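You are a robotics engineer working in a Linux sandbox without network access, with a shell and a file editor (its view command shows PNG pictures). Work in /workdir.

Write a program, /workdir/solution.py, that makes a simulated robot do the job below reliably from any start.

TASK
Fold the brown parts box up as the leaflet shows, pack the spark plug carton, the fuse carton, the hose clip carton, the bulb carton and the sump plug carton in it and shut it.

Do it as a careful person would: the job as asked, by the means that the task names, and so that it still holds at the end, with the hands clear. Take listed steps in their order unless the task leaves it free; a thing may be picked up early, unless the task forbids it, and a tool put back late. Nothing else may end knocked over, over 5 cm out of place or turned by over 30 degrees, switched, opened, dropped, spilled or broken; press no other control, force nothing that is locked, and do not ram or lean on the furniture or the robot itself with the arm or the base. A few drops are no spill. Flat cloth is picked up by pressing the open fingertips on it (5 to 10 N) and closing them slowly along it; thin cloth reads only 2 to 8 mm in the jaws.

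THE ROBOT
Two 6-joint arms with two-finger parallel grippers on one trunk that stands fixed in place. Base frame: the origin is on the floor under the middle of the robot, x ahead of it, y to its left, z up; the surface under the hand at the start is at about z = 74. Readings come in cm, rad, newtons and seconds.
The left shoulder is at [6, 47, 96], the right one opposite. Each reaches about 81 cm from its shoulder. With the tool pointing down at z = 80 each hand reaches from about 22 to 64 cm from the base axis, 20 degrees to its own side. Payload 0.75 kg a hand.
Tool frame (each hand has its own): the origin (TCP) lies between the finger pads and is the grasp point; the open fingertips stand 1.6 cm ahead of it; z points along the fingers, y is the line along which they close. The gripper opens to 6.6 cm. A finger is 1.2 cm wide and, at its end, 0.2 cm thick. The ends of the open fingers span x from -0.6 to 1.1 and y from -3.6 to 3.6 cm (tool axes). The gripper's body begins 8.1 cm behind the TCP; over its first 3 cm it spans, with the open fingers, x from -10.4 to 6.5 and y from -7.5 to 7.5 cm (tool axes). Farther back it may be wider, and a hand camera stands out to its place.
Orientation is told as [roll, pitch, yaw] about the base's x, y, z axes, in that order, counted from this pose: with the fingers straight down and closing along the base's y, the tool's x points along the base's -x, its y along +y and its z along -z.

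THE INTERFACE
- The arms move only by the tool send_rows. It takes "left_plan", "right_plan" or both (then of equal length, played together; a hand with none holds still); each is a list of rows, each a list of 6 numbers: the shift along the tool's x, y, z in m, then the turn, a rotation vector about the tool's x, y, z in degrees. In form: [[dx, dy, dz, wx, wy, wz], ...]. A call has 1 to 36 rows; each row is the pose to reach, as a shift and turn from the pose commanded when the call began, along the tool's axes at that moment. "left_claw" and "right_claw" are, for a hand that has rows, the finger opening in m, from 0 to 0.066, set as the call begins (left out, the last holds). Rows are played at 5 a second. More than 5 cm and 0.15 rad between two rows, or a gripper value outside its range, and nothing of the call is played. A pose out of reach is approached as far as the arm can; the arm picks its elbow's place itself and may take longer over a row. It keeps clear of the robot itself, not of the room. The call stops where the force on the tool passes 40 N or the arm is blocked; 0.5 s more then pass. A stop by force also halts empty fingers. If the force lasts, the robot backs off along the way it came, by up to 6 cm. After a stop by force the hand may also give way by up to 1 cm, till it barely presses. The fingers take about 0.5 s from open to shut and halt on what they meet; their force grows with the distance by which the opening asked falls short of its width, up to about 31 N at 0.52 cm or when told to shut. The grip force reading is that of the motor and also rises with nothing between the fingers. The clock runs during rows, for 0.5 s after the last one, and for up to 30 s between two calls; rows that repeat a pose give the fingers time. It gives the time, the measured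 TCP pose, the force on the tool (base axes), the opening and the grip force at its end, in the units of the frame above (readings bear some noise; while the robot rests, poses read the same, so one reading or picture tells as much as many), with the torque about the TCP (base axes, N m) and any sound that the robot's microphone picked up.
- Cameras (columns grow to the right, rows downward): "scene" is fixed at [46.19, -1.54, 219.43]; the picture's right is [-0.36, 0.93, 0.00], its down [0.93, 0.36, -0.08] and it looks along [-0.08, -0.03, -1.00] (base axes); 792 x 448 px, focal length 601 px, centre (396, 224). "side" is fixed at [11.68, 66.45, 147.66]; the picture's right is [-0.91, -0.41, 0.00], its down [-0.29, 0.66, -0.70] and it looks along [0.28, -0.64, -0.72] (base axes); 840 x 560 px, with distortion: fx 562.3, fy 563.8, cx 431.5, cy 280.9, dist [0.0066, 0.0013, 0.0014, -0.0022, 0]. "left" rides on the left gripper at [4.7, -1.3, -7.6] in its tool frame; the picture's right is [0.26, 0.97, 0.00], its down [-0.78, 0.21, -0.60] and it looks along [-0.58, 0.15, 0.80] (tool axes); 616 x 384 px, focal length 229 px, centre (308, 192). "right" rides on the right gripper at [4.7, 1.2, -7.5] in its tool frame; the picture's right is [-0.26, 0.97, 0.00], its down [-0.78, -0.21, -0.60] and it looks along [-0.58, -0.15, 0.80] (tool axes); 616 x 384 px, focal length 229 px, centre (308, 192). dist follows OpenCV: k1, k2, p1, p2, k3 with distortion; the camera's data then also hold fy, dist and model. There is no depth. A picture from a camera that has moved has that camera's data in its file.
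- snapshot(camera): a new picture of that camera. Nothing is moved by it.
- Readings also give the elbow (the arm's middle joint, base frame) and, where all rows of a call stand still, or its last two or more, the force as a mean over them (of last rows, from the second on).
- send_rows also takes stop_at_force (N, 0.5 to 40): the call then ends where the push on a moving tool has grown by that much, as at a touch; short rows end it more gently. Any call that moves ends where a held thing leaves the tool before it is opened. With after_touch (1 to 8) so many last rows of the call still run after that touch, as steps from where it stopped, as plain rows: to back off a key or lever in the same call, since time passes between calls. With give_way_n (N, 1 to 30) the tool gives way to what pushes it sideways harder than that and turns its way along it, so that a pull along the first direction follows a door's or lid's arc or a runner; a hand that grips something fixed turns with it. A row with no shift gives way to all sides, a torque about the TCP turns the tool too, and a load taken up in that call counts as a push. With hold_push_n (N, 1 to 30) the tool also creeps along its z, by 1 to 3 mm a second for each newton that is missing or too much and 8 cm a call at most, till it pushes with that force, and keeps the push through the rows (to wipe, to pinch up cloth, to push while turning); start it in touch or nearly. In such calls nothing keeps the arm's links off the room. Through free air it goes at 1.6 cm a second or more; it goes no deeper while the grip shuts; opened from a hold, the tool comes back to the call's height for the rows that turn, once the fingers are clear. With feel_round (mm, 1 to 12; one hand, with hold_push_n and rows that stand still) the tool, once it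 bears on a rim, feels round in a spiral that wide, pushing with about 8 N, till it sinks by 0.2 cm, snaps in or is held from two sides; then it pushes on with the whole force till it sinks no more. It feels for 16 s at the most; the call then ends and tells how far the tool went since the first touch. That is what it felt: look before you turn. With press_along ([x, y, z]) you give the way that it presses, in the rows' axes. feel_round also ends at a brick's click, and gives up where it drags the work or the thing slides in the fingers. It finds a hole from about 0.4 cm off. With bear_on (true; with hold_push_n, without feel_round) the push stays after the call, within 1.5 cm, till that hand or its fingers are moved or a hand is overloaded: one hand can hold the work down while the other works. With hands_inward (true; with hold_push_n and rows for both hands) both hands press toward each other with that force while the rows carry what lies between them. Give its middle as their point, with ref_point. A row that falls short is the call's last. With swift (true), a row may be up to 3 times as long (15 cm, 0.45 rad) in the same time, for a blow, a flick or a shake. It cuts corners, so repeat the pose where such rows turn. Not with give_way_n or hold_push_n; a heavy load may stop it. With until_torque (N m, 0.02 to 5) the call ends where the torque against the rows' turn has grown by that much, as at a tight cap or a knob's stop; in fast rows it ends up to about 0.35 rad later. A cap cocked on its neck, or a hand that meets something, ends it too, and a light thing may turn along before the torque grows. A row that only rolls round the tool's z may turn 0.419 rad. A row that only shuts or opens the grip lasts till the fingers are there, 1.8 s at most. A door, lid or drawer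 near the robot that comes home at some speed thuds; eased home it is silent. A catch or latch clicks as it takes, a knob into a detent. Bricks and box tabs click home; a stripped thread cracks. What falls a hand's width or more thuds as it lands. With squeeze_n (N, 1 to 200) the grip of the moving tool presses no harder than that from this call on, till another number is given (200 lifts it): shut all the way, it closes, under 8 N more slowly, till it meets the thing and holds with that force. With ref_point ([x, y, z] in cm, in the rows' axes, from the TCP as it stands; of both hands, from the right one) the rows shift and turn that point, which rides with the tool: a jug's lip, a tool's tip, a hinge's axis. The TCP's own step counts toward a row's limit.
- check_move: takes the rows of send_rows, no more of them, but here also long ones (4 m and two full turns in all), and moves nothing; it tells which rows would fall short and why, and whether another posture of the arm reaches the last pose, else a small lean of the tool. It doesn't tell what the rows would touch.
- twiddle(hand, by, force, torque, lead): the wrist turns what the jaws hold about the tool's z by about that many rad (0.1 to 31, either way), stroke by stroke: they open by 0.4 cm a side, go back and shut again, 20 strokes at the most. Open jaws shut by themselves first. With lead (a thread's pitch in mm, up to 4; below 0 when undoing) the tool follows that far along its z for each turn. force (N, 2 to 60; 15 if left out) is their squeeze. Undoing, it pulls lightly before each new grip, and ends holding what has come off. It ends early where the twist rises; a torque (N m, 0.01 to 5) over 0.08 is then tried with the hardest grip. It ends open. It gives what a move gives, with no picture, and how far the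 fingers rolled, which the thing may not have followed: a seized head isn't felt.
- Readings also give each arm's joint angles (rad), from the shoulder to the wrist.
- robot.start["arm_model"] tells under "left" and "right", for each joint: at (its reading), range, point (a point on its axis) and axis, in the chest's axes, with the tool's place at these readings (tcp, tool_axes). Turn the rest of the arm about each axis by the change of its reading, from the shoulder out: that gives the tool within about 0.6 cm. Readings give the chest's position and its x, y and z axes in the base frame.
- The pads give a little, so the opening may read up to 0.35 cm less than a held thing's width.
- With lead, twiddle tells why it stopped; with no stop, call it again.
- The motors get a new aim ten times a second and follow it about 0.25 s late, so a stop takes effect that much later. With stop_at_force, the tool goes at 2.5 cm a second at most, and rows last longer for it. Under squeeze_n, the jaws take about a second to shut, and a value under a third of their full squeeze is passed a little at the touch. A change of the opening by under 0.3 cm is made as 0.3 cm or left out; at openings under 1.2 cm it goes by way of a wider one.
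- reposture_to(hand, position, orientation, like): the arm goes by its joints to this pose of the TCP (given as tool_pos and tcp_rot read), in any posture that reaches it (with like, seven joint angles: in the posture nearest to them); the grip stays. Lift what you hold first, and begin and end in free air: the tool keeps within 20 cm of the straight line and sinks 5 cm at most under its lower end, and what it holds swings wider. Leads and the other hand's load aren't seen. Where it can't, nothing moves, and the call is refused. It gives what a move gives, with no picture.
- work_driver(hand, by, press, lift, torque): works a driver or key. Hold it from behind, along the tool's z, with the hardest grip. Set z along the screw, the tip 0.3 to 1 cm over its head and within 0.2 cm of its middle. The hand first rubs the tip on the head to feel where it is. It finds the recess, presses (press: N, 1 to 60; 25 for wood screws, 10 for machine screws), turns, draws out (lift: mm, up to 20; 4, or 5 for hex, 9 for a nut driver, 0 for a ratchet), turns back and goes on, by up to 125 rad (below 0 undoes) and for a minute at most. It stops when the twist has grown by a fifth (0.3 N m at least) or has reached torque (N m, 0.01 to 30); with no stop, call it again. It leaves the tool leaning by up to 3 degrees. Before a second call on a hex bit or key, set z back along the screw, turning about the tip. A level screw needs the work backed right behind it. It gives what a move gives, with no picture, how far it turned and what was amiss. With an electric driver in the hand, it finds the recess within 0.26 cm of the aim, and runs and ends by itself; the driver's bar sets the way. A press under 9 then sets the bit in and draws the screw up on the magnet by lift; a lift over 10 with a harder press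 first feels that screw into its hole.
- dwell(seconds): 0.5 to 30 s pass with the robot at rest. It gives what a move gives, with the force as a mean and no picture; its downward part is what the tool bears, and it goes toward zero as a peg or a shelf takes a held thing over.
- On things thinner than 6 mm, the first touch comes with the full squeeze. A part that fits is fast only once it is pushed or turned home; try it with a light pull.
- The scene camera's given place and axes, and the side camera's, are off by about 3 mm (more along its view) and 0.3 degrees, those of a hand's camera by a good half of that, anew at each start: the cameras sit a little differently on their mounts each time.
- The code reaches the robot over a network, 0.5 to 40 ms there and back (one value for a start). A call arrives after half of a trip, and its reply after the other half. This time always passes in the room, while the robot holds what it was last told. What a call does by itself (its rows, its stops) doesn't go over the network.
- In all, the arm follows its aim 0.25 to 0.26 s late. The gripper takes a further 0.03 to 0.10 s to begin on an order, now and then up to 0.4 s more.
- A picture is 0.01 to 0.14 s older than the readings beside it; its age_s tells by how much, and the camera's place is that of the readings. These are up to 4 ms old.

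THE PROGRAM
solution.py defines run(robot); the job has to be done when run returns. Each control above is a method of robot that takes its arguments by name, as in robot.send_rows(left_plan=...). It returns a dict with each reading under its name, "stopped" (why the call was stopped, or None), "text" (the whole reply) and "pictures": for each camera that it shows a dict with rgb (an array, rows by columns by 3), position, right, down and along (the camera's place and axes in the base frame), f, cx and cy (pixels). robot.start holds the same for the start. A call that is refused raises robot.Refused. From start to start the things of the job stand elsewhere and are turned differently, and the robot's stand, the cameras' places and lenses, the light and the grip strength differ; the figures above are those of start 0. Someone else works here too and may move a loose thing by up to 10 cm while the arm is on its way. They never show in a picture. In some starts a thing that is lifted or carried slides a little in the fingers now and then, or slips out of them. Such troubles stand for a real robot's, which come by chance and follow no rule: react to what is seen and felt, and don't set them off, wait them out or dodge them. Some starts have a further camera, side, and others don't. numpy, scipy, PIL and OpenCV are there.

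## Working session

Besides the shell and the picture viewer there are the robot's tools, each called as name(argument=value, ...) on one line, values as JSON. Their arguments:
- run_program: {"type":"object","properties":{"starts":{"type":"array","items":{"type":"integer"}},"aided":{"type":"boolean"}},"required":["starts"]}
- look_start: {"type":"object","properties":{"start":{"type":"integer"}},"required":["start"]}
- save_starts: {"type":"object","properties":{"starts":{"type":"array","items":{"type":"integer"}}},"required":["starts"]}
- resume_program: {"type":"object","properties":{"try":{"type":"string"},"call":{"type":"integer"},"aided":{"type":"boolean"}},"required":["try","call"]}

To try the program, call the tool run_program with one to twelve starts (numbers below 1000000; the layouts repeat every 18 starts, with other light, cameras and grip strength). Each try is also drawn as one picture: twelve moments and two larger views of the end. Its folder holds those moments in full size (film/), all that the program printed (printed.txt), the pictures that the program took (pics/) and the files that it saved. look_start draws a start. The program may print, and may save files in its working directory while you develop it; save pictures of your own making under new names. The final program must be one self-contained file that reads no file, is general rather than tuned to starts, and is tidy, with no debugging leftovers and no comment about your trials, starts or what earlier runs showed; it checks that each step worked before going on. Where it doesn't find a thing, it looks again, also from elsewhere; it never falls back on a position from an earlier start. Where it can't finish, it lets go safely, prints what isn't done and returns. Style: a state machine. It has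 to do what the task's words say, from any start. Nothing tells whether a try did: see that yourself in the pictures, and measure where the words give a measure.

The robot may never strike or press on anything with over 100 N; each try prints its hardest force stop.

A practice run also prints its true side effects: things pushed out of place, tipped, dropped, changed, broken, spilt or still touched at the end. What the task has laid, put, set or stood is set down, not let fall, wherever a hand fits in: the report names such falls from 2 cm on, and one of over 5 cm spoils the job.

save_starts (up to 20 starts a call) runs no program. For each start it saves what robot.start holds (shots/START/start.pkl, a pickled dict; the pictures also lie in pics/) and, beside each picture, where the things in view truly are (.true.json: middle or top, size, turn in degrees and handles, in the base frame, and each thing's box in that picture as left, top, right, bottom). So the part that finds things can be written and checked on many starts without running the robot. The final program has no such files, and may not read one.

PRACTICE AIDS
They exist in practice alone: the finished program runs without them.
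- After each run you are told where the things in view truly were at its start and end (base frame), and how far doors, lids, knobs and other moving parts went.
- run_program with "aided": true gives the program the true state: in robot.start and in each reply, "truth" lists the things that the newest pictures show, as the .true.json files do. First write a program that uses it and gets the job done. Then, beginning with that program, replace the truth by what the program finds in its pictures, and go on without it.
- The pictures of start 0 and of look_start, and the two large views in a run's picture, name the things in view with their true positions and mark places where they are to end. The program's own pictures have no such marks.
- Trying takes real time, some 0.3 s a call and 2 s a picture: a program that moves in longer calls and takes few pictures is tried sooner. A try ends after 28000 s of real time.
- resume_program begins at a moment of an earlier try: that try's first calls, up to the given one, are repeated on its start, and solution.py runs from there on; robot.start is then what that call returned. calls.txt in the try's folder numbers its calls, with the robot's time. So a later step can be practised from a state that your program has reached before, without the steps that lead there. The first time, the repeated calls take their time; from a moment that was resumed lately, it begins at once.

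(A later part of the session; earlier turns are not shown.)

```bash
cd /workdir; cat src/e_cartons.py src/g_job.py
```

```text
# ---------------------------------------------------------------- handling the cartons

# Each carton's middle on the floor of the box, and the way its length lies. The rim of the floor
# stays free for the lid's wings and flap.
SLOTS = {'spark plug': (-3.9, -2.7, X), 'fuse': (4.8, -2.55, X), 'hose clip': (-5.0, 2.5, Y),
         'bulb': (-0.15, 2.6, Y), 'sump plug': (5.0, 2.6, Y)}
HALF_TURN = np.diag([-1.0, -1.0, 1.0])
Transfer = namedtuple('Transfer', 'cost arm grip gap source target')


def combine(outer, inner):
    return Pose(outer.p + outer.R @ inner.p, outer.R @ inner.R)


def inverted(pose):
    return Pose(-pose.R.T @ pose.p, pose.R.T)


class CartonHandling(Workplace):
    """Picks cartons up and sets them down, on the bench or in the box."""

    def plan_transfer(self, carton, target, snug=0.1):
        """The best way to hold a carton so that it can be taken up and set down at a target."""
        obstacles, width, best = self.obstacles(carton), carton.size[1], Transfer(math.inf, *[None] * 5)

        def options(arm, pose, grip, gaps, limit):
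            for each in (pose, Pose(pose.p, pose.R @ HALF_TURN)):
                tool = combine(each, grip)
                for gap in gaps:
                    crowding = self.crowding(arm, tool, gap, obstacles)
                    if crowding < limit:
                        strain = 0.15 * abs(arm.solve(tool)[5]) + max(0, np.linalg.norm(arm.wrist(tool)) - 56) / 3
                        yield 4 * max(crowding, 0) + strain + gaps[0] - gap, gap, each

        for pitch in (0, 15, -15, 30, -30):
            R = rot(Y * math.radians(pitch)) @ TOOL_DOWN
            grip = Pose(Z * (carton.size[2] / 2 - 0.75) + R @ (0.8 * Z - FINGERTIP), R)
            for arm in self.arms:
                picks = list(options(arm, carton.pose, grip, (min(width + 2.2, OPEN), width + 1.2), 0.1))
                places = picks and list(options(arm, target, grip, (width + 0.5,), snug))
                if places:
                    pick, place = (min(each, key=lambda option: option[0]) for each in (picks, places))
                    cost = abs(pitch) / 25 + pick[0] + place[0]
                    if cost < best.cost:
                        best = Transfer(cost, arm, grip, pick[1], pick[2], place[2])
        return best if best.arm else None

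    def travel(self, arm, pose, above, claw=None):
        """Go to some height above a pose, over whatever part of the box stands in between."""
        card, start = self.box.surface(), arm.goal
        way = np.linspace(start.p[:2], pose.p[:2], 20)
        beneath = card[cKDTree(way).query(card[:, :2])[0] < 8, 2]
        level = beneath.max(initial=TABLE + 2.5) + 4.5
        if start.p[2] < level:
            self.rise(arm, level - start.p[2])
        self.swing(arm, arm.raised(pose, max(above, level - pose.p[2])), claw=claw)
        self.go(arm, [arm.raised(pose, above)], step=2, rest=2, learn=True)

    def spot(self, arm, carton):
        """Locate a carton with a hand's camera near where it should be; tell how far off it was."""
        picture, expected = self.hand_picture(arm), carton.pose.p
        pose, match = carton.fit(picture, carton.pose, 1.5, 20)
        if match > 0.55:
            carton.pose = pose
        elif not (carton.search(picture, self.bench & around(expected, 13))
                  or carton.search(self.scene_picture(), self.bench)):
            raise Trouble(f'the {carton.name} carton is not where it was')
        return np.linalg.norm(carton.pose.p - expected)

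    def transfer(self, carton, plan):
        """Carry a carton as planned. False if it turns out to lie elsewhere, and is left alone."""
        arm, width = plan.arm, carton.size[1]
        self.stow_all(but=arm)
        carton.pose = plan.source
        self.travel(arm, combine(carton.pose, plan.grip), 7, plan.gap)
        if self.spot(arm, carton) > 1.2 or turn_between(carton.pose.R, plan.source.R) > 0.35:
            return False
        pick = combine(carton.pose, plan.grip)
        self.go(arm, [arm.raised(pick, 2.6)], step=2, rest=1, learn=True)
        self.settle(arm, 0.15)
        self.go(arm, [pick], step=0.7, rest=1)
        self.go(arm, [pick], claw=0, rest=4)
        if abs(arm.gap - width + 0.15) > 0.45:
            self.rise(arm, 7, claw=plan.gap)
            return False
        held = combine(inverted(arm.pose), carton.pose)
        self.carrying = True
        self.travel(arm, combine(plan.target, plan.grip), 7)
        if arm.gap < width - 0.7:
            raise Trouble(f'the {carton.name} carton slipped out')
        self.set_down(carton, plan, held)
        return True

    def set_down(self, carton, plan, held):
        """Lower a held carton onto its target, allowing for how it now sits in the fingers."""
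        arm, R = plan.arm, plan.target.R @ plan.grip.R
        held.p[1] = 0
        seen, match = carton.fit(self.hand_picture(arm), combine(arm.pose, held), 1.5, 15, arm.pose.R[:, 1])
        if match > 0.3:
            held = combine(inverted(arm.pose), seen)
        place = Pose(plan.target.p - R @ held.p - 0.05 * Z, R)
        self.go(arm, [arm.raised(place, 2.8)], step=1.5, rest=1, learn=True)
        self.settle(arm, 0.12)
        self.go(arm, [place], step=0.5, rest=2)
        self.carrying = False
        self.go(arm, [place], claw=carton.size[1] + 0.6, rest=3)
        self.go(arm, [arm.raised(place, 2.5)], step=0.8)
        self.rise(arm, 6, rest=1)
        carton.pose = plan.target
        self.spot(arm, carton)

    def nearest_arm(self, carton):
        return self.arms[int(carton.pose.p[1] < 0)]

    def free_spots(self, carton, keep_free):
        """Poses on the bench with room for a carton and for fingers round it, nearest first."""
        taken = keep_free | ~self.bench | (MAP_X < PLATFORM_EDGE + 5)[:, None]
        for other in self.cartons:
            if other is not carton:
                taken |= around(other.pose.p, other.size[0] / 2 + 2)
        room = cv2.distanceTransform((~taken).astype(np.uint8), cv2.DIST_L2, 5) * MAP_CELL
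        spots = MAP_POINTS[::4, ::4][room[::4, ::4] > carton.size[0] / 2 + 1]
        spots = spots[np.linalg.norm((spots - self.nearest_arm(carton).shoulder)[:, :2], axis=1) < 56]
        return spots[np.argsort(np.linalg.norm(spots - carton.pose.p, axis=1))] + Z * carton.size[2] / 2

    def set_aside(self, carton, keep_free):
        """Move a carton to a free spot, or slide it toward one if the fingers can't get round it."""
        spots = self.free_spots(carton, keep_free)
        if not len(spots):
            raise Trouble(f'there is no room for the {carton.name} carton')
        for spot in spots[:9:2]:
            for axes in (carton.pose.R, np.eye(3)):
                plan = self.plan_transfer(carton, Pose(spot, axes))
                if plan:
                    return self.transfer(carton, plan)
        return self.slide(carton)

    def slide(self, carton):
        """Press a fingertip on a carton and draw it some way into the open."""
        arm = self.nearest_arm(carton)
        obstacles, top = self.obstacles(carton), carton.pose.p + Z * carton.size[2] / 2
        ways = [rot(Z * bearing) @ X for bearing in np.radians(np.arange(0, 360, 30))]

        def openness(shift):
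            there = Pose(carton.pose.p + shift, carton.pose.R)
            points = carton.points(there)
            if not self.bench[map_index(points)].all():
                return -math.inf
            return min(obstacles.query(carton.points(Pose(carton.pose.p + shift / 3, there.R)))[0].min() * 3,
                       obstacles.query(points)[0].min(), points[:, 0].min() - PLATFORM_EDGE - 3,
                       (66 - np.linalg.norm((there.p - arm.shoulder)[:2])) / 2)

        shift = max((8 * way for way in ways), key=openness)
        press = self.pressing(arm, [[top, top + shift]], obstacles)[0]
        self.stow_all(but=arm)
        self.travel(arm, press, 7, 0)
        before = carton.pose.p
        if self.spot(arm, carton) < 1.2:
            press = Pose(press.p + carton.pose.p - before, press.R)
            self.reach(arm, arm.raised(press, 1), 2, 0)
            self.go(arm, [press], step=0.3)
            self.play(arm.line([press], rest=2, push=-5 * Z))
            self.play(arm.line([Pose(press.p + shift, press.R)], step=0.7, rest=1, push=unit(shift) - 5 * Z))
            self.let_go(arm, 7)
            carton.pose = Pose(carton.pose.p + shift, carton.pose.R)
            self.spot(arm, carton)

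    def clear_room(self, place):
        """Set aside the cartons that are in the way of the box at a place, or on its way there."""
        needed = self.room_needed(place)
        keep_free = needed | self.room_needed(PACKING_PLACE)
        for _ in range(3 * len(self.cartons)):
            in_the_way = [carton for carton in self.cartons
                          if carton not in self.packed and needed[map_index(carton.points())].any()]
            if not in_the_way:
                return
            self.set_aside(in_the_way[0], keep_free)
        raise Trouble('cartons are still in the way')

    def bring_box_to(self, place):
        for _ in range(4):
            self.clear_room(place)
            if self.is_at(place):
                return
            self.drag_box(place)
        raise Trouble('the box does not slide to its place')

    def lies_inside(self, carton):
        local = self.box.local(carton.points())
        return abs(local[:, 0]).max() < 9.2 and -5.2 < local[:, 1].min() and local[:, 1].max() < 6.9

    def pack_carton(self, carton):
        x, y, along = SLOTS[carton.name]
        for _ in range(5):
            slot = Pose(self.box.world((x, y, CARD + carton.size[2] / 2)), frame(Z, self.box.axes @ along))
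            plan = self.plan_transfer(carton, slot, snug=0.7)
            if plan is None:
                self.set_aside(carton, self.room_needed(PACKING_PLACE))
            elif self.transfer(carton, plan):
                self.look()
                if self.lies_inside(carton):
                    return self.packed.append(carton)
        raise Trouble(f'the {carton.name} carton does not go into the box')


# ---------------------------------------------------------------- the job

class State(Enum):
    SURVEY = 'find the blank and calibrate the arms'
    SIDES = 'fold the sides up'
    FRONT_EARS = 'turn the front ears in'
    FRONT_WALL = 'roll the front wall over the ears'
    BACK_EARS = 'turn the back ears in'
    LID_PANELS = "fold the lid's wings and flap"
    BACK_WALL = 'raise the back wall'
    PACK = 'pack the cartons'
    SHUT = 'shut the lid'
    DONE = 'take the hands away'


class Job(Folding):
    """The state machine: each state does its step, checks it and names the next state."""

    TRIES = 3

    def run(self, state=State.SURVEY):
        failures = Counter()
        while state is not State.DONE:
            try:
                if failures[state] and state is not State.SURVEY:
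                    self.take_stock()
                state = getattr(self, state.name.lower())()
            except (Trouble, self.robot.Refused) as trouble:
                print(f'Could not {state.value}: {trouble}')
                failures[state] += 1
                self.come_clear()
                if failures[state] >= self.TRIES:
                    steps = list(State)
                    print('Not done:', '; '.join(step.value for step in steps[steps.index(state):-1]))
                    return
        print('The box is folded, packed and shut.')

    def come_clear(self):
        """Ease off, let go of the card, and take both hands away."""
        self.carrying = False
        for arm in self.arms:
            try:
                self.go(arm, [arm.goal], NO_PUSH, claw=min(arm.gap + 1, OPEN), rest=3)
                if arm.goal.p[2] < TABLE + 20:
                    self.draw_back(arm, 6)
                self.stow(arm)
            except (Trouble, self.robot.Refused) as trouble:
                print(f'Could not clear the {arm.name} hand: {trouble}')

    def take_stock(self):
        self.look()
        self.find_cartons()

    def overbend(self, hinge, crease, top, low, aim):
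        """Crease a hinge until it rests at no less than an angle, farther over each time."""
        for _ in range(3):
            if self.box.angle[hinge] >= low:
                return
            crease(top)
            top = min(top + max(0, aim - self.box.angle[hinge]) / 0.6, top + 15, 168)
        if self.box.angle[hinge] < low - 6:
            raise Trouble(f'the {hinge} springs back to {self.box.angle[hinge]:.0f} degrees')

    def survey(self):
        for arm in self.arms:
            self.reposture(arm, vec(20, 66 * arm.side, 104))
        self.scene_pose = None
        self.find_blank()
        self.calibrate_on_blank()
        self.find_cartons()
        return State.SIDES

    def sides(self):
        self.bring_box_to(FOLDING_PLACE)
        self.hold_down(self.rear, 2.5)
        for side in (1, -1):
            self.stand_by(self.front)
            if self.box.angle[sided('side', side)] < 50:
                self.raise_side(side)
            self.overbend(sided('side', side), partial(self.crease_side, side), 150, 84, 92)
        self.let_go(self.rear)
        return State.FRONT_EARS

    def front_ears(self):
        self.hold_down(self.rear, 15)
        for side in (-1, 1):
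            self.overbend(sided('front ear', side), partial(self.turn_front_ear, side), 151, 79, 88)
        self.swing(self.front, self.tool((0, -19, 11), lean(12, -Y)), claw=4.6)
        self.let_go(self.rear)
        return State.FRONT_WALL

    def front_wall(self):
        self.hold_down(self.rear, 2.5)
        self.raise_front()
        self.clicks = 0
        self.roll_front()
        self.latch_front()
        if self.clicks < 2:
            raise Trouble('the tabs do not click home')
        self.box.angle.update(zip(FRONT_CHAIN, (90, 90, 90)))
        return State.BACK_EARS

    def back_ears(self):
        if not self.front.push.any():
            self.reach(self.front, self.on_wall_top(-6, 7), 4, 0, 0.4)
            self.press_wall_top(22)
        self.look()
        for side in (1, -1):
            self.overbend(sided('back ear', side), partial(self.sweep_back_ear, side), 156, 86, 95)
        self.stand_by(self.rear)
        self.let_go(self.front, 5)
        return State.LID_PANELS

    def lid_panels(self):
        self.look()
        self.bring_box_to(FOLDING_PLACE)
        self.hold_down(self.front, 16, 38)
        wings = [(sided('wing', side), Edge(vec(side * 9.69, 19.8, 0), side * X, 4.51, -Y, 6.4, 7, 10), 28, 10, 150, 87, 95)
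                 for side in (1, -1)]
        flap = ('flap', Edge(vec(0, 26.49, 0), Y, 4.51, X, 6.4, 7, 9), 0, 30, 124, 68, 76)
        for hinge, edge, aside, last_tilt, top, low, aim in wings + [flap]:
            self.stand_by(self.rear, edge.x)
            if self.box.angle[hinge] < 20:
                edge = self.start_panel(self.rear, edge, [hinge], 42, 0.35)
            crease = partial(self.crease_lid_panel, hinge, edge, aside=aside, last_tilt=last_tilt)
            self.overbend(hinge, crease, top, low, aim)
        self.let_go(self.front)
        return State.BACK_WALL

    def back_wall(self):
        self.bring_box_to(PACKING_PLACE)
        self.hold_down(self.front, 0, 22)
        self.lift_lid()
        self.raise_back()
        self.let_go(self.front, 12)
        self.box.angle['back'] = 45
        if self.look({'back': (0, 90)}, self.front)['back'] < 25:
            raise Trouble('the back wall stays down')
        return State.PACK

    def pack(self):
        for carton in self.cartons:
            if carton not in self.packed:
                self.pack_carton(carton)
        return State.SHUT

    def shut(self):
        self.stow_all(but=self.front)
        self.close_lid()
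        self.stow(*self.arms)
        return State.DONE


def run(robot):
    Job(robot).run()
```

```bash
cd /workdir; cat src/b_vision.py
```

```text
# ---------------------------------------------------------------- pictures

class Picture:
    """A camera picture, the place it was taken from, and its pixels sorted by colour."""

    def __init__(self, data, pose=None, slack=(0.15, 0.4)):
        self.data = data
        axes = np.column_stack([data['right'], data['down'], data['along']])
        self.pose = pose or Pose(vec(*data['position']), Rotation.from_matrix(axes).as_matrix())
        self.slack = slack  # how far off that place may be, in cm and degrees
        rgb = cv2.GaussianBlur(data['rgb'].astype(np.float32), (0, 0), 0.6)
        self.red_over_blue = rgb[..., 0] - rgb[..., 2]
        self.warmth = self.red_over_blue / (rgb.sum(2) + 40)
        self.light = np.log(rgb.mean(2) + 8)
        red, green, blue = np.moveaxis(np.log(rgb + 8), 2, 0)
        u, v = red - green, blue - green
        table = (u < -0.17) & (u > -0.7) & (abs(v + 0.2 * (u + 0.35)) < 0.13)
        card = (u > 0.07) & (u < 0.45) & (v < -0.14) & (v > -0.7) & (v < -0.9 * u)
        usual = np.median(self.light[table | card]) if (table | card).any() else 5.0
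        black = (self.light < usual - 0.6) & (abs(u) < 0.28) & (abs(v) < 0.28)
        hand = cv2.morphologyEx(black.astype(np.uint8), cv2.MORPH_OPEN, np.ones((7, 7)))
        masks = {'table': table & (hand == 0), 'card': card & (hand == 0), 'dark': black,
                 'clear': cv2.dilate(hand, np.ones((7, 7))) == 0,
                 'green': (u < -0.3) & (v < -0.18), 'red': (u > 0.55) & (v > -0.35),
                 'yellow': (v < -0.75) & (u < 0.38), 'blue': (v > 0.3) & (u < -0.2),
                 'white': (abs(u) < 0.12) & (abs(v) < 0.13) & (self.light > usual + 0.1)}
        self.mask = {name: mask.astype(np.float32) for name, mask in masks.items()}

    def project(self, points):
        seen = (points - self.pose.p) @ self.pose.R
        depth = np.maximum(seen[..., 2], 0.5)
        x, y = seen[..., 0] / depth, seen[..., 1] / depth
        data = self.data
        if 'dist' in data:
            k1, k2, p1, p2, k3 = data['dist']
            r = x * x + y * y
            gain = 1 + r * (k1 + r * (k2 + r * k3))
            x, y = (x * gain + 2 * p1 * x * y + p2 * (r + 2 * x * x),
                    y * gain + p1 * (r + 2 * y * y) + 2 * p2 * x * y)
        pixels = np.stack([x * data['f'] + data['cx'], y * data.get('fy', data['f']) + data['cy']], -1)
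        return np.where(seen[..., 2:] > 1.5, pixels - 0.5, -1e3)

    def sample(self, image, pixels):
        """Values of an image, or of a named mask, at a two-dimensional array of pixels."""
        image = self.mask[image] if isinstance(image, str) else image
        return cv2.remap(image, pixels.astype(np.float32), None, cv2.INTER_LINEAR)

    def from_above(self, image, height=0.0):
        """The picture laid out on the map of the table."""
        return self.sample(image, self.project(MAP_POINTS + Z * height))

    def edges(self, pixels, normals, reach):
        """Offsets along the normals, and there the steps from card to table and in brightness."""
        offsets = np.arange(-reach - 4, reach + 4.1, 0.5)
        line = pixels[:, None] + normals[:, None] * offsets[:, None]

        def profile(image):
            values = self.sample(image, line)
            return lambda shift: values[:, 8 + shift:len(offsets) - 8 + shift]

        warmth, colour, light, clear = map(profile, (self.warmth, self.red_over_blue, self.light, 'clear'))
        to_table = (warmth(-6) > 0.09) & (np.minimum(warmth(4), warmth(7)) < -0.035)
        return (offsets[8:-8], to_table * (colour(-2) - colour(2)) / 16,
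                abs(light(-2) - light(2)) * (clear(0) > 0.99) / 0.16)


MAP_CELL = 0.5
MAP_X, MAP_Y = np.arange(0, 90, MAP_CELL), np.arange(-80, 80, MAP_CELL)
MAP_POINTS = np.stack(np.broadcast_arrays(MAP_X[:, None], MAP_Y, TABLE), -1)


def map_index(points):
    cells = np.round((points[..., :2] - [MAP_X[0], MAP_Y[0]]) / MAP_CELL).astype(int)
    return cells[..., 0].clip(0, len(MAP_X) - 1), cells[..., 1].clip(0, len(MAP_Y) - 1)


def disc(radius):
    size = 2 * round(radius / MAP_CELL) + 1
    return cv2.getStructuringElement(cv2.MORPH_ELLIPSE, (size, size))


def around(point, radius):
    return np.linalg.norm(MAP_POINTS[..., :2] - point[:2], axis=2) < radius


def bench_maps(picture):
    """Maps of the bench top in front of the leaflet, and of the leaflet that leans at its far edge."""
    table = cv2.morphologyEx((picture.from_above('table') > 0.5).astype(np.uint8), cv2.MORPH_OPEN, disc(1.5))
    outlines, _ = cv2.findContours(table, cv2.RETR_EXTERNAL, cv2.CHAIN_APPROX_SIMPLE)
    pieces = [outline for outline in outlines if cv2.contourArea(outline) * MAP_CELL ** 2 > 150]
    if not pieces:
        raise Trouble('the bench top is not in view')
    top = cv2.fillConvexPoly(np.zeros_like(table), cv2.convexHull(np.vstack(pieces)), 1)
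    paper = (picture.from_above('white') > 0.5) & (MAP_X > 52)[:, None] & (abs(MAP_Y) < 46)
    leaflet = cv2.morphologyEx(paper.astype(np.uint8), cv2.MORPH_CLOSE, disc(0.5))
    _, labels, sizes, _ = cv2.connectedComponentsWithStats(leaflet)
    large = np.flatnonzero(sizes[1:, cv2.CC_STAT_AREA] * MAP_CELL ** 2 > 60) + 1
    leaflet = np.maximum.accumulate(np.isin(labels, large), 0)
    return (top > 0) & ~leaflet, leaflet


def fingertip_pixels(pictures, expected):
    """Where the open fingers' tip corners show in a hand camera's pictures."""
    light = np.max([picture.light for picture in pictures], 0)
    found = []
    for side, pixel in zip((-1, 1), expected):
        patch = cv2.getRectSubPix(light, (33, 33), tuple(map(float, pixel)))
        patch = np.exp(cv2.resize(patch, (165, 165), interpolation=cv2.INTER_CUBIC))
        finger, ground = np.percentile(patch, (6, 65))
        rows, columns = np.nonzero(patch < finger + 0.4 * (ground - finger))
        tip = np.argmax(-side * 0.5 * columns - 0.87 * rows)
        found.append(pixel + (vec(columns[tip], rows[tip]) - 82) / 5)
    return np.array(found)


# ---------------------------------------------------------------- the box

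CARD = 0.3
Panel = namedtuple('Panel', 'parent pivot axis outline')


def blank_panels():
    """The flat blank in the box frame: x along the front wall, y from the front toward the lid."""
    def mirrored(corners):
        return [(-x, y) for x, y in reversed(corners)]

    def panel(parent, pivot, axis, corners):
        return Panel(parent, vec(*pivot, CARD / 2), axis, np.array(corners))

    panels = {}
    for name, parent, hinge, corners in (
            ('floor', None, 0, [(10.17, -7.42), (10.17, 7.42)]),
            ('front', 'floor', -7.42, [(10.2, -12.72), (10.2, -7.42)]),
            ('top', 'front', -12.72, [(9.85, -13.4), (9.85, -12.72)]),
            ('inner', 'top', -13.4, [(9.62, -18.57), (9.85, -13.4)]),
            ('back', 'floor', 7.42, [(10.2, 7.42), (10.2, 12.69)]),
            ('lid', 'back', 12.69, [(9.75, 12.69), (9.75, 26.49)]),
            ('flap', 'lid', 26.49, [(9.2, 26.49), (8.05, 31.0)])):
        panels[name] = panel(parent, (0, hinge), np.sign(hinge) * X, corners + mirrored(corners))
    wall = [(10.17, -7.09), (15.48, -7.09), (15.48, 7.09), (10.17, 7.09)]
    ear = [(10.48, 7.09), (15.27, 7.09), (15.27, 11.15), (14.25, 13.08), (10.48, 13.08)]
    front_ear = [(x, -y) for x, y in reversed(ear)]
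    wing = [(9.69, 13.25), (10.64, 13.5), (11.3, 13.95), (12.19, 14.85), (13.3, 16.5),
            (14.2, 18.2), (14.2, 24.15), (9.69, 25.95)]
    for side in (1, -1):
        for part, parent, pivot, axis, corners in (
                ('side', 'floor', (side * 10.17, 0), -side * Y, wall),
                ('front ear', sided('side', side), (0, -7.09), -X, front_ear),
                ('back ear', sided('side', side), (0, 7.09), X, ear),
                ('wing', 'lid', (side * 9.69, 0), -side * Y, wing)):
            panels[sided(part, side)] = panel(parent, pivot, axis, corners if side > 0 else mirrored(corners))
    return panels


def sided(part, side):
    return ('near ' if side > 0 else 'far ') + part


def carried_by(hinge, name):
    return name is not None and (name == hinge or carried_by(hinge, PANELS[name].parent))


def rim_samples():
    """Points along the rims of both faces: panel, point, direction, face, and whether it is a cut."""
    samples = []
    for number, (name, panel) in enumerate(PANELS.items()):
        hinges = [each for other, each in PANELS.items() if name in (other, each.parent) and each.parent]
        for a, b in zip(panel.outline, np.roll(panel.outline, -1, 0)):
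            count = int(np.linalg.norm(b - a) / 0.5)
            for x, y in (a + (b - a) * (k + 0.5) / count for k in range(count)):
                cut = all(abs(np.cross(vec(x, y, 0) - each.pivot, each.axis)[2]) > 0.01 for each in hinges)
                if not (name == 'inner' and y < -18.5 and 3.6 < abs(x) < 7.6):  # the tabs stand out there
                    samples += [(number, (x, y, CARD * (0.5 + 0.35 * face)), (*unit(b - a), 0), face, cut)
                                for face in (-1, 1)]
    return [np.array(column) for column in zip(*samples)]


def half_planes(outline):
    along = unit(np.roll(outline, -1, 0) - outline)
    out = np.column_stack([along[:, 1], -along[:, 0]])
    return np.resize(np.column_stack([out, -dot(out, outline)]), (8, 3))


PANELS = blank_panels()
HINGES = list(PANELS)[1:]
CARRIES = np.array([[carried_by(hinge, name) for hinge in HINGES] for name in PANELS])
RIM_PANEL, RIM_POINT, RIM_ALONG, RIM_FACE, RIM_CUT = rim_samples()
BOUNDS = np.array([half_planes(panel.outline) for panel in PANELS.values()])
Contour = namedtuple('Contour', 'panel point pixel normal free')


class Box:
    """Where the box lies and how far its hinges are folded.

    The box frame is mirrored if need be, so that its x always points to the robot.
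    """

    def __init__(self, centre, yaw):
        self.centre, self.yaw = centre, yaw
        self.mirror = -1 if math.cos(yaw) > 0 else 1
        self.angle = dict.fromkeys(HINGES, 0.0)

    @property
    def axes(self):
        return rot(Z * self.yaw) * [self.mirror, 1, 1]

    def world(self, points):
        return self.centre + np.asarray(points, float) @ self.axes.T

    def local(self, points):
        return (points - self.centre) @ self.axes

    def frames(self):
        """Turns and shifts that take each panel from the flat blank into the room."""
        frames = {'floor': (self.axes, self.centre)}
        for name in HINGES:
            panel = PANELS[name]
            (R, t), fold = frames[panel.parent], rot(panel.axis * math.radians(self.angle[name]))
            frames[name] = R @ fold, t + R @ (panel.pivot - fold @ panel.pivot)
        return [np.array(column) for column in zip(*frames.values())]

    def surface(self):
        """Points all over the card."""
        flat = grid((-15.4, 15.4), (-18.5, 30.9), step=0.4)
        within = (BOUNDS @ np.column_stack([flat, np.ones(len(flat))]).T).max(1) <= 0
        flat = np.column_stack([flat, np.full(len(flat), CARD / 2)])
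        return np.vstack([flat[inside] @ R.T + t for inside, R, t in zip(within, *self.frames())])

    def shadow(self, eye):
        """The panels' outlines as they fall on the table when seen from a point."""
        for panel, R, t in zip(PANELS.values(), *self.frames()):
            rays = np.insert(panel.outline, 2, CARD / 2, 1) @ R.T + t - eye
            yield eye + rays * (TABLE - eye[2]) / rays[:, 2:]

    def contour(self, picture):
        """The rims that show against the room (free) or against card well behind them."""
        (R, t), eye = self.frames(), picture.pose.p
        point = np.einsum('nij,nj->ni', R[RIM_PANEL], RIM_POINT) + t[RIM_PANEL]
        along, face = np.einsum('nij,nj->ni', R[RIM_PANEL], RIM_ALONG), R[RIM_PANEL, :, 2]
        out, face, view = np.cross(along, face) * self.mirror, face * RIM_FACE[:, None], unit(eye - point)
        across = unit(np.cross(along, view))
        across *= np.sign(dot(across, face + out))[:, None]
        face_seen, cut_seen = dot(view, face) > 0, dot(view, out) > 0
        cut_width = CARD * dot(view, out) * picture.data['f'] / np.linalg.norm(eye - point, axis=1)
        ridge = face_seen & RIM_CUT & (cut_width > 2.5) & (point[:, 2] > TABLE + 1)
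        shown = (ridge | (face_seen != cut_seen)) & (picture.sample('clear', picture.project(point)[None])[0] > 0)
        panel, point, along, across, ridge = (each[shown] for each in (RIM_PANEL, point, along, across, ridge))
        origin = np.einsum('pji,pj->pi', R, eye - t)[:, None]

        def depth_behind(targets):
            rays = (targets - eye) @ R
            with np.errstate(all='ignore'):
                ratio = (CARD / 2 - origin[..., 2]) / rays[..., 2]
                spot = origin + rays * ratio[..., None]
                spot[..., 2] = 1
                hit = (ratio > 0) & ((spot @ BOUNDS.transpose(0, 2, 1)).max(2) <= 0)
            hit[panel, np.arange(len(panel))] = False
            return (np.where(hit, ratio, np.inf).min(0) - 1) * np.linalg.norm(targets - eye, axis=1)

        behind = np.minimum(depth_behind(point + 0.2 * across), depth_behind(point + 0.38 * across))
        keep = (depth_behind(point) > -0.6) & ((behind > 1.2) | ridge)
        pixel = picture.project(point)
        normal = unit(picture.project(point + 0.05 * along) - pixel)[:, ::-1] * [1, -1]
        normal *= np.sign(dot(normal, picture.project(point + 0.05 * across) - pixel))[:, None]
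        return Contour(panel[keep], point[keep], pixel[keep], normal[keep], (np.isinf(behind) & ~ridge)[keep])

    def search(self, picture, yaws):
        """Find the box anywhere on the table, by its silhouette at its present folds."""
        seen = picture.from_above('card') - picture.from_above('table')
        outlines = [points[:, :2] - self.centre[:2] for points in self.shadow(picture.pose.p)]
        radius, best = 72, (0,)
        seen = np.pad(seen, radius)
        allowed = (abs(MAP_X - 42) < 22)[:, None] & (abs(MAP_Y) < 32)
        for yaw in yaws:
            shape = np.zeros((2 * radius + 1,) * 2, np.float32)
            for outline in outlines:
                cells = outline @ rot(Z * (yaw - self.yaw))[:2, :2].T / MAP_CELL + radius
                cv2.fillConvexPoly(shape, np.round(cells[:, ::-1]).astype(np.int32), 1)
            shape = 2 * shape - cv2.dilate(shape, disc(3))
            score = cv2.matchTemplate(seen, shape, cv2.TM_CCORR) * allowed / abs(shape).sum()
            best = max(best, (score.max(), yaw, score.argmax()))
        if best[0] < 0.45:
            return False
        self.centre, self.yaw = MAP_POINTS.reshape(-1, 3)[best[2]].copy(), best[1]
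        return True

    def evidence(self, pictures):
        """How well the pictures bear out the present pose and folds, in rim samples."""
        total = 0.0
        for picture in pictures:
            rim = self.contour(picture)
            if len(rim.pixel):
                _, to_table, shade = picture.edges(rim.pixel, rim.normal, 1.5)
                inside = picture.sample('table', (rim.pixel - 3 * rim.normal)[None])[0]
                outside = picture.sample('card', (rim.pixel + 3 * rim.normal)[None])[0]
                edge = np.maximum(to_table, shade).max(1).clip(0, 1)
                total += np.sum(edge - 0.4 - inside - 0.6 * outside * rim.free)
        return total

    def scan(self, pictures, hinge, low, high):
        """Find a hinge's angle within a range; tell by how much it beats any rival angle."""
        angles = np.arange(low, high + 1, 3.0)
        guess, scores = self.angle[hinge], []
        for self.angle[hinge] in angles:
            scores.append(self.evidence(pictures) - 0.02 * abs(self.angle[hinge] - guess))
        self.angle[hinge] = best = angles[np.argmax(scores)]
        return max(scores) - np.max(scores, where=abs(angles - best) > 14, initial=min(scores))

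    def fit(self, pictures, loose=(), ignore=(), shift=(0.6, 2.0), reaches=(12, 8, 5, 4, 3)):
        """Refine pose, folds and the cameras' places on the rims; tell the share of rims matched.

        The loose hinges may turn freely; what the ignored ones carry is left out.
        """
        leeway = np.concatenate(
            [[shift[0], shift[0], math.radians(shift[1])],
             [math.radians(8 if hinge in loose else 1.5 if self.angle[hinge] else 0.05) for hinge in HINGES]]
            + [np.repeat([each.slack[0], math.radians(each.slack[1])], 3) for each in pictures])
        used = ~CARRIES[:, [HINGES.index(hinge) for hinge in ignore]].any(1)
        moved, first = np.zeros(len(leeway)), 3 + len(HINGES)
        for reach in reaches:
            rows, errors, weights, count = [np.zeros((0, len(leeway)))], [[]], [[]], 0
            for k, picture in enumerate(pictures):
                rim = self.contour(picture)
                rim = Contour(*(column[used[rim.panel]] for column in rim))
                if len(rim.pixel):
                    error, weight = rim_offsets(picture, rim, reach)
                    own, camera = self.slopes(picture, rim)
                    rows.append(np.zeros((len(error), len(leeway))))
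                    rows[-1][:, :first], rows[-1][:, first + 6 * k:first + 6 * k + 6] = own, camera
                    errors.append(error)
                    weights.append(weight)
                    count += len(error)
            slope, error, weight = np.vstack(rows), np.concatenate(errors), np.concatenate(weights)
            step, scale = np.zeros(len(leeway)), max(0.7, reach / 6)
            for _ in range(4):
                trust = weight / (scale ** 2 + (error - slope @ step) ** 2) / 4
                step = np.linalg.solve(slope.T @ (slope * trust[:, None]) + np.diag(leeway ** -2),
                                       slope.T @ (trust * error) - moved / leeway ** 2)
            moved += step
            self.centre, self.yaw = self.centre + vec(*step[:2], 0), self.yaw + step[2]
            for hinge, change in zip(HINGES, np.degrees(step[3:first])):
                self.angle[hinge] += change if hinge in loose or self.angle[hinge] else 0
            for picture, change in zip(pictures, step[first:].reshape(-1, 6)):
                picture.pose = Pose(picture.pose.p + change[:3], rot(change[3:]) @ picture.pose.R)
        return np.sum((weight > 0) & (abs(error - slope @ step) < 1.5)) / (count + 20)

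    def slopes(self, picture, rim):
        """How each rim sample moves across its edge with pose and folds, and with the camera."""
        pull = np.stack([dot(picture.project(rim.point + 0.01 * axis) - rim.pixel, rim.normal) / 0.01
                         for axis in (X, Y, Z)], 1)
        R, t = self.frames()
        columns = [pull[:, 0], pull[:, 1], np.cross(rim.point - self.centre, pull)[:, 2]]
        for k, hinge in enumerate(HINGES):
            pivot, axis = R[k + 1] @ PANELS[hinge].pivot + t[k + 1], R[k + 1] @ PANELS[hinge].axis
            columns.append(np.cross(rim.point - pivot, pull) @ axis * self.mirror * CARRIES[rim.panel, k])
        return np.column_stack(columns), -np.hstack([pull, np.cross(rim.point - picture.pose.p, pull)])


def rim_offsets(picture, rim, reach):
    """How far, in pixels, the picture's edges lie from the model's rims, and their weights."""
    offsets, to_table, shade = picture.edges(rim.pixel, rim.normal, reach)
    edge = np.where(rim.free[:, None], to_table, shade * (reach <= 5))
    peaks = (edge > 0.5) & (edge >= np.roll(edge, 1, 1)) & (edge >= np.roll(edge, -1, 1))
    best = np.argmax(peaks * np.sqrt(abs(edge)) * np.exp(-(offsets / reach) ** 2), 1)[:, None]
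    around = np.take_along_axis(edge, (best + np.arange(-2, 3)).clip(0, len(offsets) - 1), 1).clip(0) ** 2
    error = offsets[best[:, 0]] + 0.5 * (around @ np.arange(-2, 3)) / (around.sum(1) + 1e-9)
    return error, peaks.any(1) * np.where(rim.free, 1.0, 0.3)


# ---------------------------------------------------------------- the cartons

CARTONS = {'spark plug': ('green', (9.0, 2.3, 2.3)), 'fuse': ('red', (7.0, 2.8, 2.0)),
           'hose clip': ('white', (6.5, 3.4, 2.4)), 'bulb': ('yellow', (6.0, 3.4, 2.2)),
           'sump plug': ('blue', (5.5, 4.0, 2.2))}


def cuboid_edges():
    """Points along a cube's edges, with the normals of the two faces that meet there."""
    samples = [(a * np.roll(Y, k) + b * np.roll(Z, k) + along * np.roll(X, k), a * np.roll(Y, k), b * np.roll(Z, k))
               for k in range(3) for a in (-1, 1) for b in (-1, 1) for along in np.linspace(-0.8, 0.8, 7)]
    return [np.array(column) for column in zip(*samples)]


EDGE_POINT, EDGE_FACE_A, EDGE_FACE_B = cuboid_edges()


class Carton:
    """One carton: size is along the axes of its pose, length first and height last."""

    def __init__(self, name):
        self.name, self.colour, self.size = name, CARTONS[name][0], vec(*CARTONS[name][1])
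        self.pose = None

    def points(self, pose=None):
        pose = pose or self.pose
        return pose.p + grid(*zip(-self.size / 2, self.size / 2), step=0.4) @ pose.R.T

    def outline_match(self, picture, centres, axes, margin):
        """For many poses, the share of the silhouette with ground outside it and none inside."""
        eye = np.einsum('nji,nj->ni', axes, picture.pose.p - centres)[:, None]
        point = EDGE_POINT * self.size / 2
        on_outline = dot(eye - point, EDGE_FACE_A) * dot(eye - point, EDGE_FACE_B) < 0
        across = unit(np.cross(np.cross(EDGE_FACE_A, EDGE_FACE_B), eye - point))
        across *= margin * np.sign(dot(across, EDGE_FACE_A + EDGE_FACE_B))[..., None]
        ground = picture.mask['table'] + picture.mask['card']
        outside, inside = (picture.sample(ground, picture.project(centres[:, None] + each @ axes.transpose(0, 2, 1)))
                           for each in (point + across, point - across))
        return dot(outside - inside, on_outline) / on_outline.sum(1)

    def fit(self, picture, pose, shift, turn, normal=Z):
        """The best pose within a shift and a turn in the plane across a normal, and its match."""
        plane = frame(normal, pose.R[:, 0])
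        pixel = np.linalg.norm(pose.p - picture.pose.p) / picture.data['f']
        while True:
            steps = grid((-1, 1), (-1, 1), (-1, 1), step=0.3) * [shift, shift, math.radians(turn)]
            centres = pose.p + steps[:, :2] @ plane[:, :2].T
            axes = Rotation.from_rotvec(steps[:, 2:] * normal).as_matrix() @ pose.R
            margin = max(0.12, 1.3 * pixel, 0.35 * shift)
            match = sum(self.outline_match(picture, centres, axes, margin * k) for k in (0.7, 1.4)) / 2
            near_best = np.flatnonzero(match > match.max() - 0.01)
            best = near_best[np.argmin(np.linalg.norm(steps[near_best] - steps[near_best].mean(0), axis=1))]
            pose = Pose(centres[best], axes[best])
            if shift < 0.25:
                return pose, match[best] * self.colour_match(picture, pose)
            shift, turn = shift * 0.4, turn * 0.4

    def colour_match(self, picture, pose):
        pixels = picture.project(pose.p + (self.points(pose) - pose.p) * 0.8)[None]
        share = {colour: picture.sample(colour, pixels).mean() for colour, _ in CARTONS.values()}
        own = share.pop(self.colour)
        share.pop('white', None)
        return float(np.clip(own / 0.15 - sum(share.values()) / 0.1, 0, 1))

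    def search(self, picture, where, floor=0.0):
        """Find the carton, lying on any of its long faces, in a part of the map."""
        colour = cv2.blur(picture.from_above(self.colour, 2), (5, 5))
        ground = cv2.blur(picture.from_above('table', 2) + picture.from_above('card', 2), (25, 25))
        promise = colour * ground * where
        flat, found = vec(*CARTONS[self.name][1]), [(0.0, self.size, None)]
        for _ in range(4):
            spot = MAP_POINTS.reshape(-1, 3)[promise.argmax()]
            if promise.max() < 0.08 or max(match for match, _, _ in found) > 0.75:
                break
            promise *= np.linalg.norm(MAP_POINTS - spot, axis=2) > 5
            for self.size, doubt in ((flat, 0), (flat[[0, 2, 1]], 0.12)):
                for yaw in (0, 60, 120):
                    guess = Pose(spot + Z * (floor + self.size[2] / 2), rot(Z * math.radians(yaw)))
                    pose, match = self.fit(picture, guess, 2.2, 35)
                    found.append((match - doubt, self.size, pose))
        match, size, pose = max(found, key=lambda each: each[0])
        self.size, self.pose = (size, pose) if match > 0.45 else (found[0][1], self.pose)
        return match > 0.45
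```

```bash
cd /workdir/dev; cat devjob.py tr.sh w.py ed.py; cat ../solution.py; ls ../runs | tail -12
```

```text
import sys, pickle, time, traceback, glob, functools, os
sys.path.insert(0,'/workdir/dev')
import sol
from sol import *
np.set_printoptions(precision=2,suppress=True,linewidth=200)
def truth_angles(T,mirror):
    m={'front':'front wall','top':'wall top','inner':'inner wall','back':'back wall','lid':'lid','flap':'lid flap'}
    for s in (1,-1):
        w='right' if s*mirror>0 else 'left'
        for p,q in (('side','side'),('front ear','front ear'),('back ear','back ear'),('wing','lid wing')): m[sided(p,s)]=f'{w} {q}'
    return {k:T['brown parts box '+v]['now'] for k,v in m.items() if 'brown parts box '+v in T}
class Proxy:
    def __init__(s,r): s.r=r; s.start=r.start; s.Refused=r.Refused; s.n=0; s.T={}; s.fresh={}; s.clock=0; s.job=None; s.watch=None; s.cams=['scene']
    def __getattr__(s,name):
        f=getattr(s.r,name)
        def call(**k):
            s.n+=1; x=f(**k); s.clock=x.get('clock',s.clock)
            if x.get('truth'):
                t=x['truth']; s.fresh={a['name']:a for a in (t['things'] if isinstance(t,dict) else t)}; s.T.update(s.fresh)
            if x.get('stopped'): print(f'   !! call {s.n} stopped:',x['stopped'],'|',x['text'][:150].replace('\n',' '))
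            for h in re.findall(r'heard:.*',x['text']): print(f'   !! call {s.n}',h)
            if name!='snapshot':
                j=s.job; extra=''
                if s.watch:
                    for cam in s.cams:
                        y=s.r.snapshot(camera=cam); s.n+=1; t=y['truth']; s.T.update({a['name']:a for a in (t['things'] if isinstance(t,dict) else t)})
                        pickle.dump(dict(n=s.n,tag=j.stack[-1] if j.stack else '',cam=cam,pic=y['pictures'][cam],T=dict(s.T)),open('watch.pkl','ab'))
                    t=truth_angles(s.T,j.box.mirror); b=s.T['brown parts box']
                    extra=f" || {j.box.local(np.array(b['centre']))[:2]} {math.degrees(wrap(math.radians(b['yaw'])-j.box.yaw)):.0f} "+' '.join(f"{t.get(h,-99):.0f}" for h in s.watch)
                with open('trace.txt','a') as o:
                    for a in j.arms:
                        if name=='send_rows' and a.name+'_plan' in k:
                            b=j.box; L=(lambda p:b.local(p)) if b else (lambda p:p); A=b.axes if b else np.eye(3)
                            q=np.delete(x[a.name+'_joint angles'],2); P=a.forward(q+a.offset)
                            o.write(f"{s.n} {s.clock:.0f} {'/'.join(j.stack[-2:])} {a.name[0]} rows {len(k[a.name+'_plan'])} goal {L(a.goal.p)} off {(P.p-a.goal.p)@A} F {np.array(x[a.name+'_ft_force'])@A} push {a.push@A} gap {x[a.name+'_finger_gap']}{extra}\n")
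            return x
        return call
class Dev(Job):
    stack=[]
    def __init__(s,robot):
        p=Proxy(robot); super().__init__(p); p.job=s; s.pics=[]
    def keep(s,tag):
        d={k:v for k,v in s.__dict__.items() if k not in('robot','pics')}
        pickle.dump((s.robot.n,tag,d),open('states.pkl','ab'))
    def resume(s,run,n):
        f=open(glob.glob(f'/workdir/runs/{run:03d}_start{startno()}/states.pkl')[0],'rb'); st=None
        while True:
            try: k,tag,d=pickle.load(f)
            except EOFError: break
            if k==n: st=d
        s.__dict__.update(st); s.robot.n=n
    def logpic(s,p,cam):
        pickle.dump(dict(n=s.robot.n,tag='/'.join(s.stack[-2:]),cam=cam,pic=p.data,pose=tuple(p.pose),slack=p.slack,box=copy.deepcopy(s.box),cartons=copy.deepcopy(s.cartons),T=dict(s.robot.T),fresh=list(s.robot.fresh),arms=copy.deepcopy(s.arms)),open('log.pkl','ab')); return p
    def hand_picture(s,arm): return s.logpic(super().hand_picture(arm),arm.name)
    def scene_picture(s): return s.logpic(super().scene_picture(),'scene')
    def boxerr(s):
        b=s.robot.T.get('brown parts box'); o=f'box {s.box.centre[:2]} {math.degrees(s.box.yaw):.1f}'
        if b: o+=f" err {s.box.centre[:2]-b['centre'][:2]} {math.degrees(wrap(s.box.yaw-math.radians(b['yaw']))):.1f}"
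        return o
    def look(s,ranges=None,viewer=None,*a,**k):
        r=super().look(ranges,viewer,*a,**k); t=truth_angles(s.robot.T,s.box.mirror)
        print(f'      look@{s.robot.n}',s.boxerr(),' '.join(f"{h}={r[h]:.0f}({t.get(h,'')})" for h in HINGES if h in (ranges or {}) or abs(t.get(h,r[h])-r[h])>7)); return r
    def carterr(s,c):
        t=s.robot.T.get(c.name+' carton'); o=f'{c.name} {c.pose.p} {c.size}'
        if t: o+=f" err {c.pose.p-t['centre']} {(math.degrees(math.atan2(c.pose.R[1,0],c.pose.R[0,0]))-t['yaw']+90)%180-90:.0f} tilt {t.get('tilt')}"
        return o
    def spot(s,arm,c,*a,**k):
        r=super().spot(arm,c,*a,**k); print(f'      spot@{s.robot.n} moved {r:.1f}',s.carterr(c)); return r
    def find_cartons(s):
        super().find_cartons()
        for c in s.cartons: print('      ',s.carterr(c))
    def calibrate_on_blank(s):
        super().calibrate_on_blank(); print('      ',s.boxerr())
        for a in s.arms: print('      ',a.name,np.degrees(a.offset),a.mount[:3],np.degrees(a.mount[3:]))
    def pry(s,*a,**k):
        e=super().pry(*a,**k); print('      ground %.2f'%e.root[2]); return e
def traced(name):
    def f(s,*a,**k):
        args=[x if isinstance(x,(int,str)) else round(x,1) if isinstance(x,float) else x.name if hasattr(x,'name') else x if type(x) is tuple else '' for x in a]
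        print('  '*len(s.stack)+f'{name}{[x for x in args if x!=""] or ""} @{s.robot.n} t={s.robot.clock:.0f}'); s.keep(name)
        s.stack.append(name)
        try: return getattr(Job,name)(s,*a,**k)
        finally: s.stack.pop()
    return f
for name in [x.name.lower() for x in State]+'come_clear take_stock drag_box set_aside slide transfer set_down hold_down start_panel raise_side crease_side turn_front_ear sweep_back_ear raise_front roll_front latch_front crease_lid_panel lift_lid raise_back close_lid pack_carton'.split():
    if hasattr(Job,name): setattr(Dev,name,traced(name))
def practice(body):
    def run(robot):
        sys.stdout=open('out.txt','w',buffering=1); t0=time.time(); g=Dev(robot)
        try: body(g)
        except SystemError as e: print('ABORT',e)
        except Exception: print(traceback.format_exc()[-1500:])
        g.keep('end'); print('end @%d t=%.0f real %.0f cpu %.0f'%(g.robot.n,g.robot.clock,time.time()-t0,time.process_time()))
    return run
def loadlog(run,name='log.pkl'):
    f=open(glob.glob(f'/workdir/runs/{run}*/{name}')[0],'rb'); L=[]
    while True:
        try: L.append(pickle.load(f))
        except EOFError: return L

def startno(): return int(os.getcwd().rsplit('start',1)[1])
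#!/bin/bash
# tr.sh run pattern
grep -h "$2" /workdir/runs/$1*/trace.txt | sed -E 's/ [a-z_]*\// /; s/rows //; s/  */ /g; s/\[ /[/g; s/ \]/]/g; s/push \[-?0\. -?0\. -?0\.\] //; s/goal //' | cut -c1-${3:-190}
# w.py run cam n,n,n [x0,y0,x1,y1] [width]
from devjob import *
name='watch.pkl' if glob.glob(f'/workdir/runs/{sys.argv[1]}*/watch.pkl') and not os.environ.get('LOG') else 'log.pkl'
L=[l for l in loadlog(sys.argv[1],name) if l['cam'] in sys.argv[2].split(',')]
ns=[int(x) for x in sys.argv[3].split(',')]; L=[min(L,key=lambda l:abs(l['n']-n)) for n in ns]
W=int(sys.argv[5]) if len(sys.argv)>5 else 640; ims=[]
for l in L:
    im=l['pic']['rgb'][:,:,::-1]
    if len(sys.argv)>4 and sys.argv[4]!='-': x0,y0,x1,y1=map(int,sys.argv[4].split(',')); im=im[y0:y1,x0:x1]
    H=ims[0].shape[0] if ims else W*im.shape[0]//im.shape[1]
    im=cv2.resize(im,(W,H),interpolation=cv2.INTER_CUBIC); im=(255*(im/255.)**.7).astype(np.uint8)
    cv2.putText(im,f"{l['n']} {l['tag'][-20:]}",(4,16),0,.55,(0,255,255),2); ims.append(im)
k=min(len(ims),1920//W)
while len(ims)%k: ims.append(ims[0]*0)
cv2.imwrite('/workdir/dev/v.png',np.vstack([np.hstack(ims[i:i+k]) for i in range(0,len(ims),k)]))
import glob
def _f(k): return glob.glob(f'/workdir/src/{k}_*.py')[0]
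def sub(k,a,b,n=1):
    s=open(_f(k)).read(); assert s.count(a)>=1,(k,a); assert n==0 or s.count(a)==1,('many',k,a); open(_f(k),'w').write(s.replace(a,b))
def cut(k,a,b,new):
    """replace from the start of a up to the start of b"""
    s=open(_f(k)).read(); i=s.index(a); j=s.index(b,i) if b else len(s); open(_f(k),'w').write(s[:i]+new+s[j:]); return s[i:j]
import sys; sys.path.insert(0,'/workdir/dev')
from devjob import *
@practice
def run(g):
    g.resume(54,{9:263,7:234}[startno()])
    g.robot.watch=['front','top','inner','near side','far side','near front ear','far front ear']; g.robot.cams=['scene',g.rear.name]
    g.roll_front(); g.latch_front()
053_start14
053_start2
053_start7
053_start9
054_start0
054_start13
054_start14
054_start2
054_start7
054_start9
055_start9
056_start7
```

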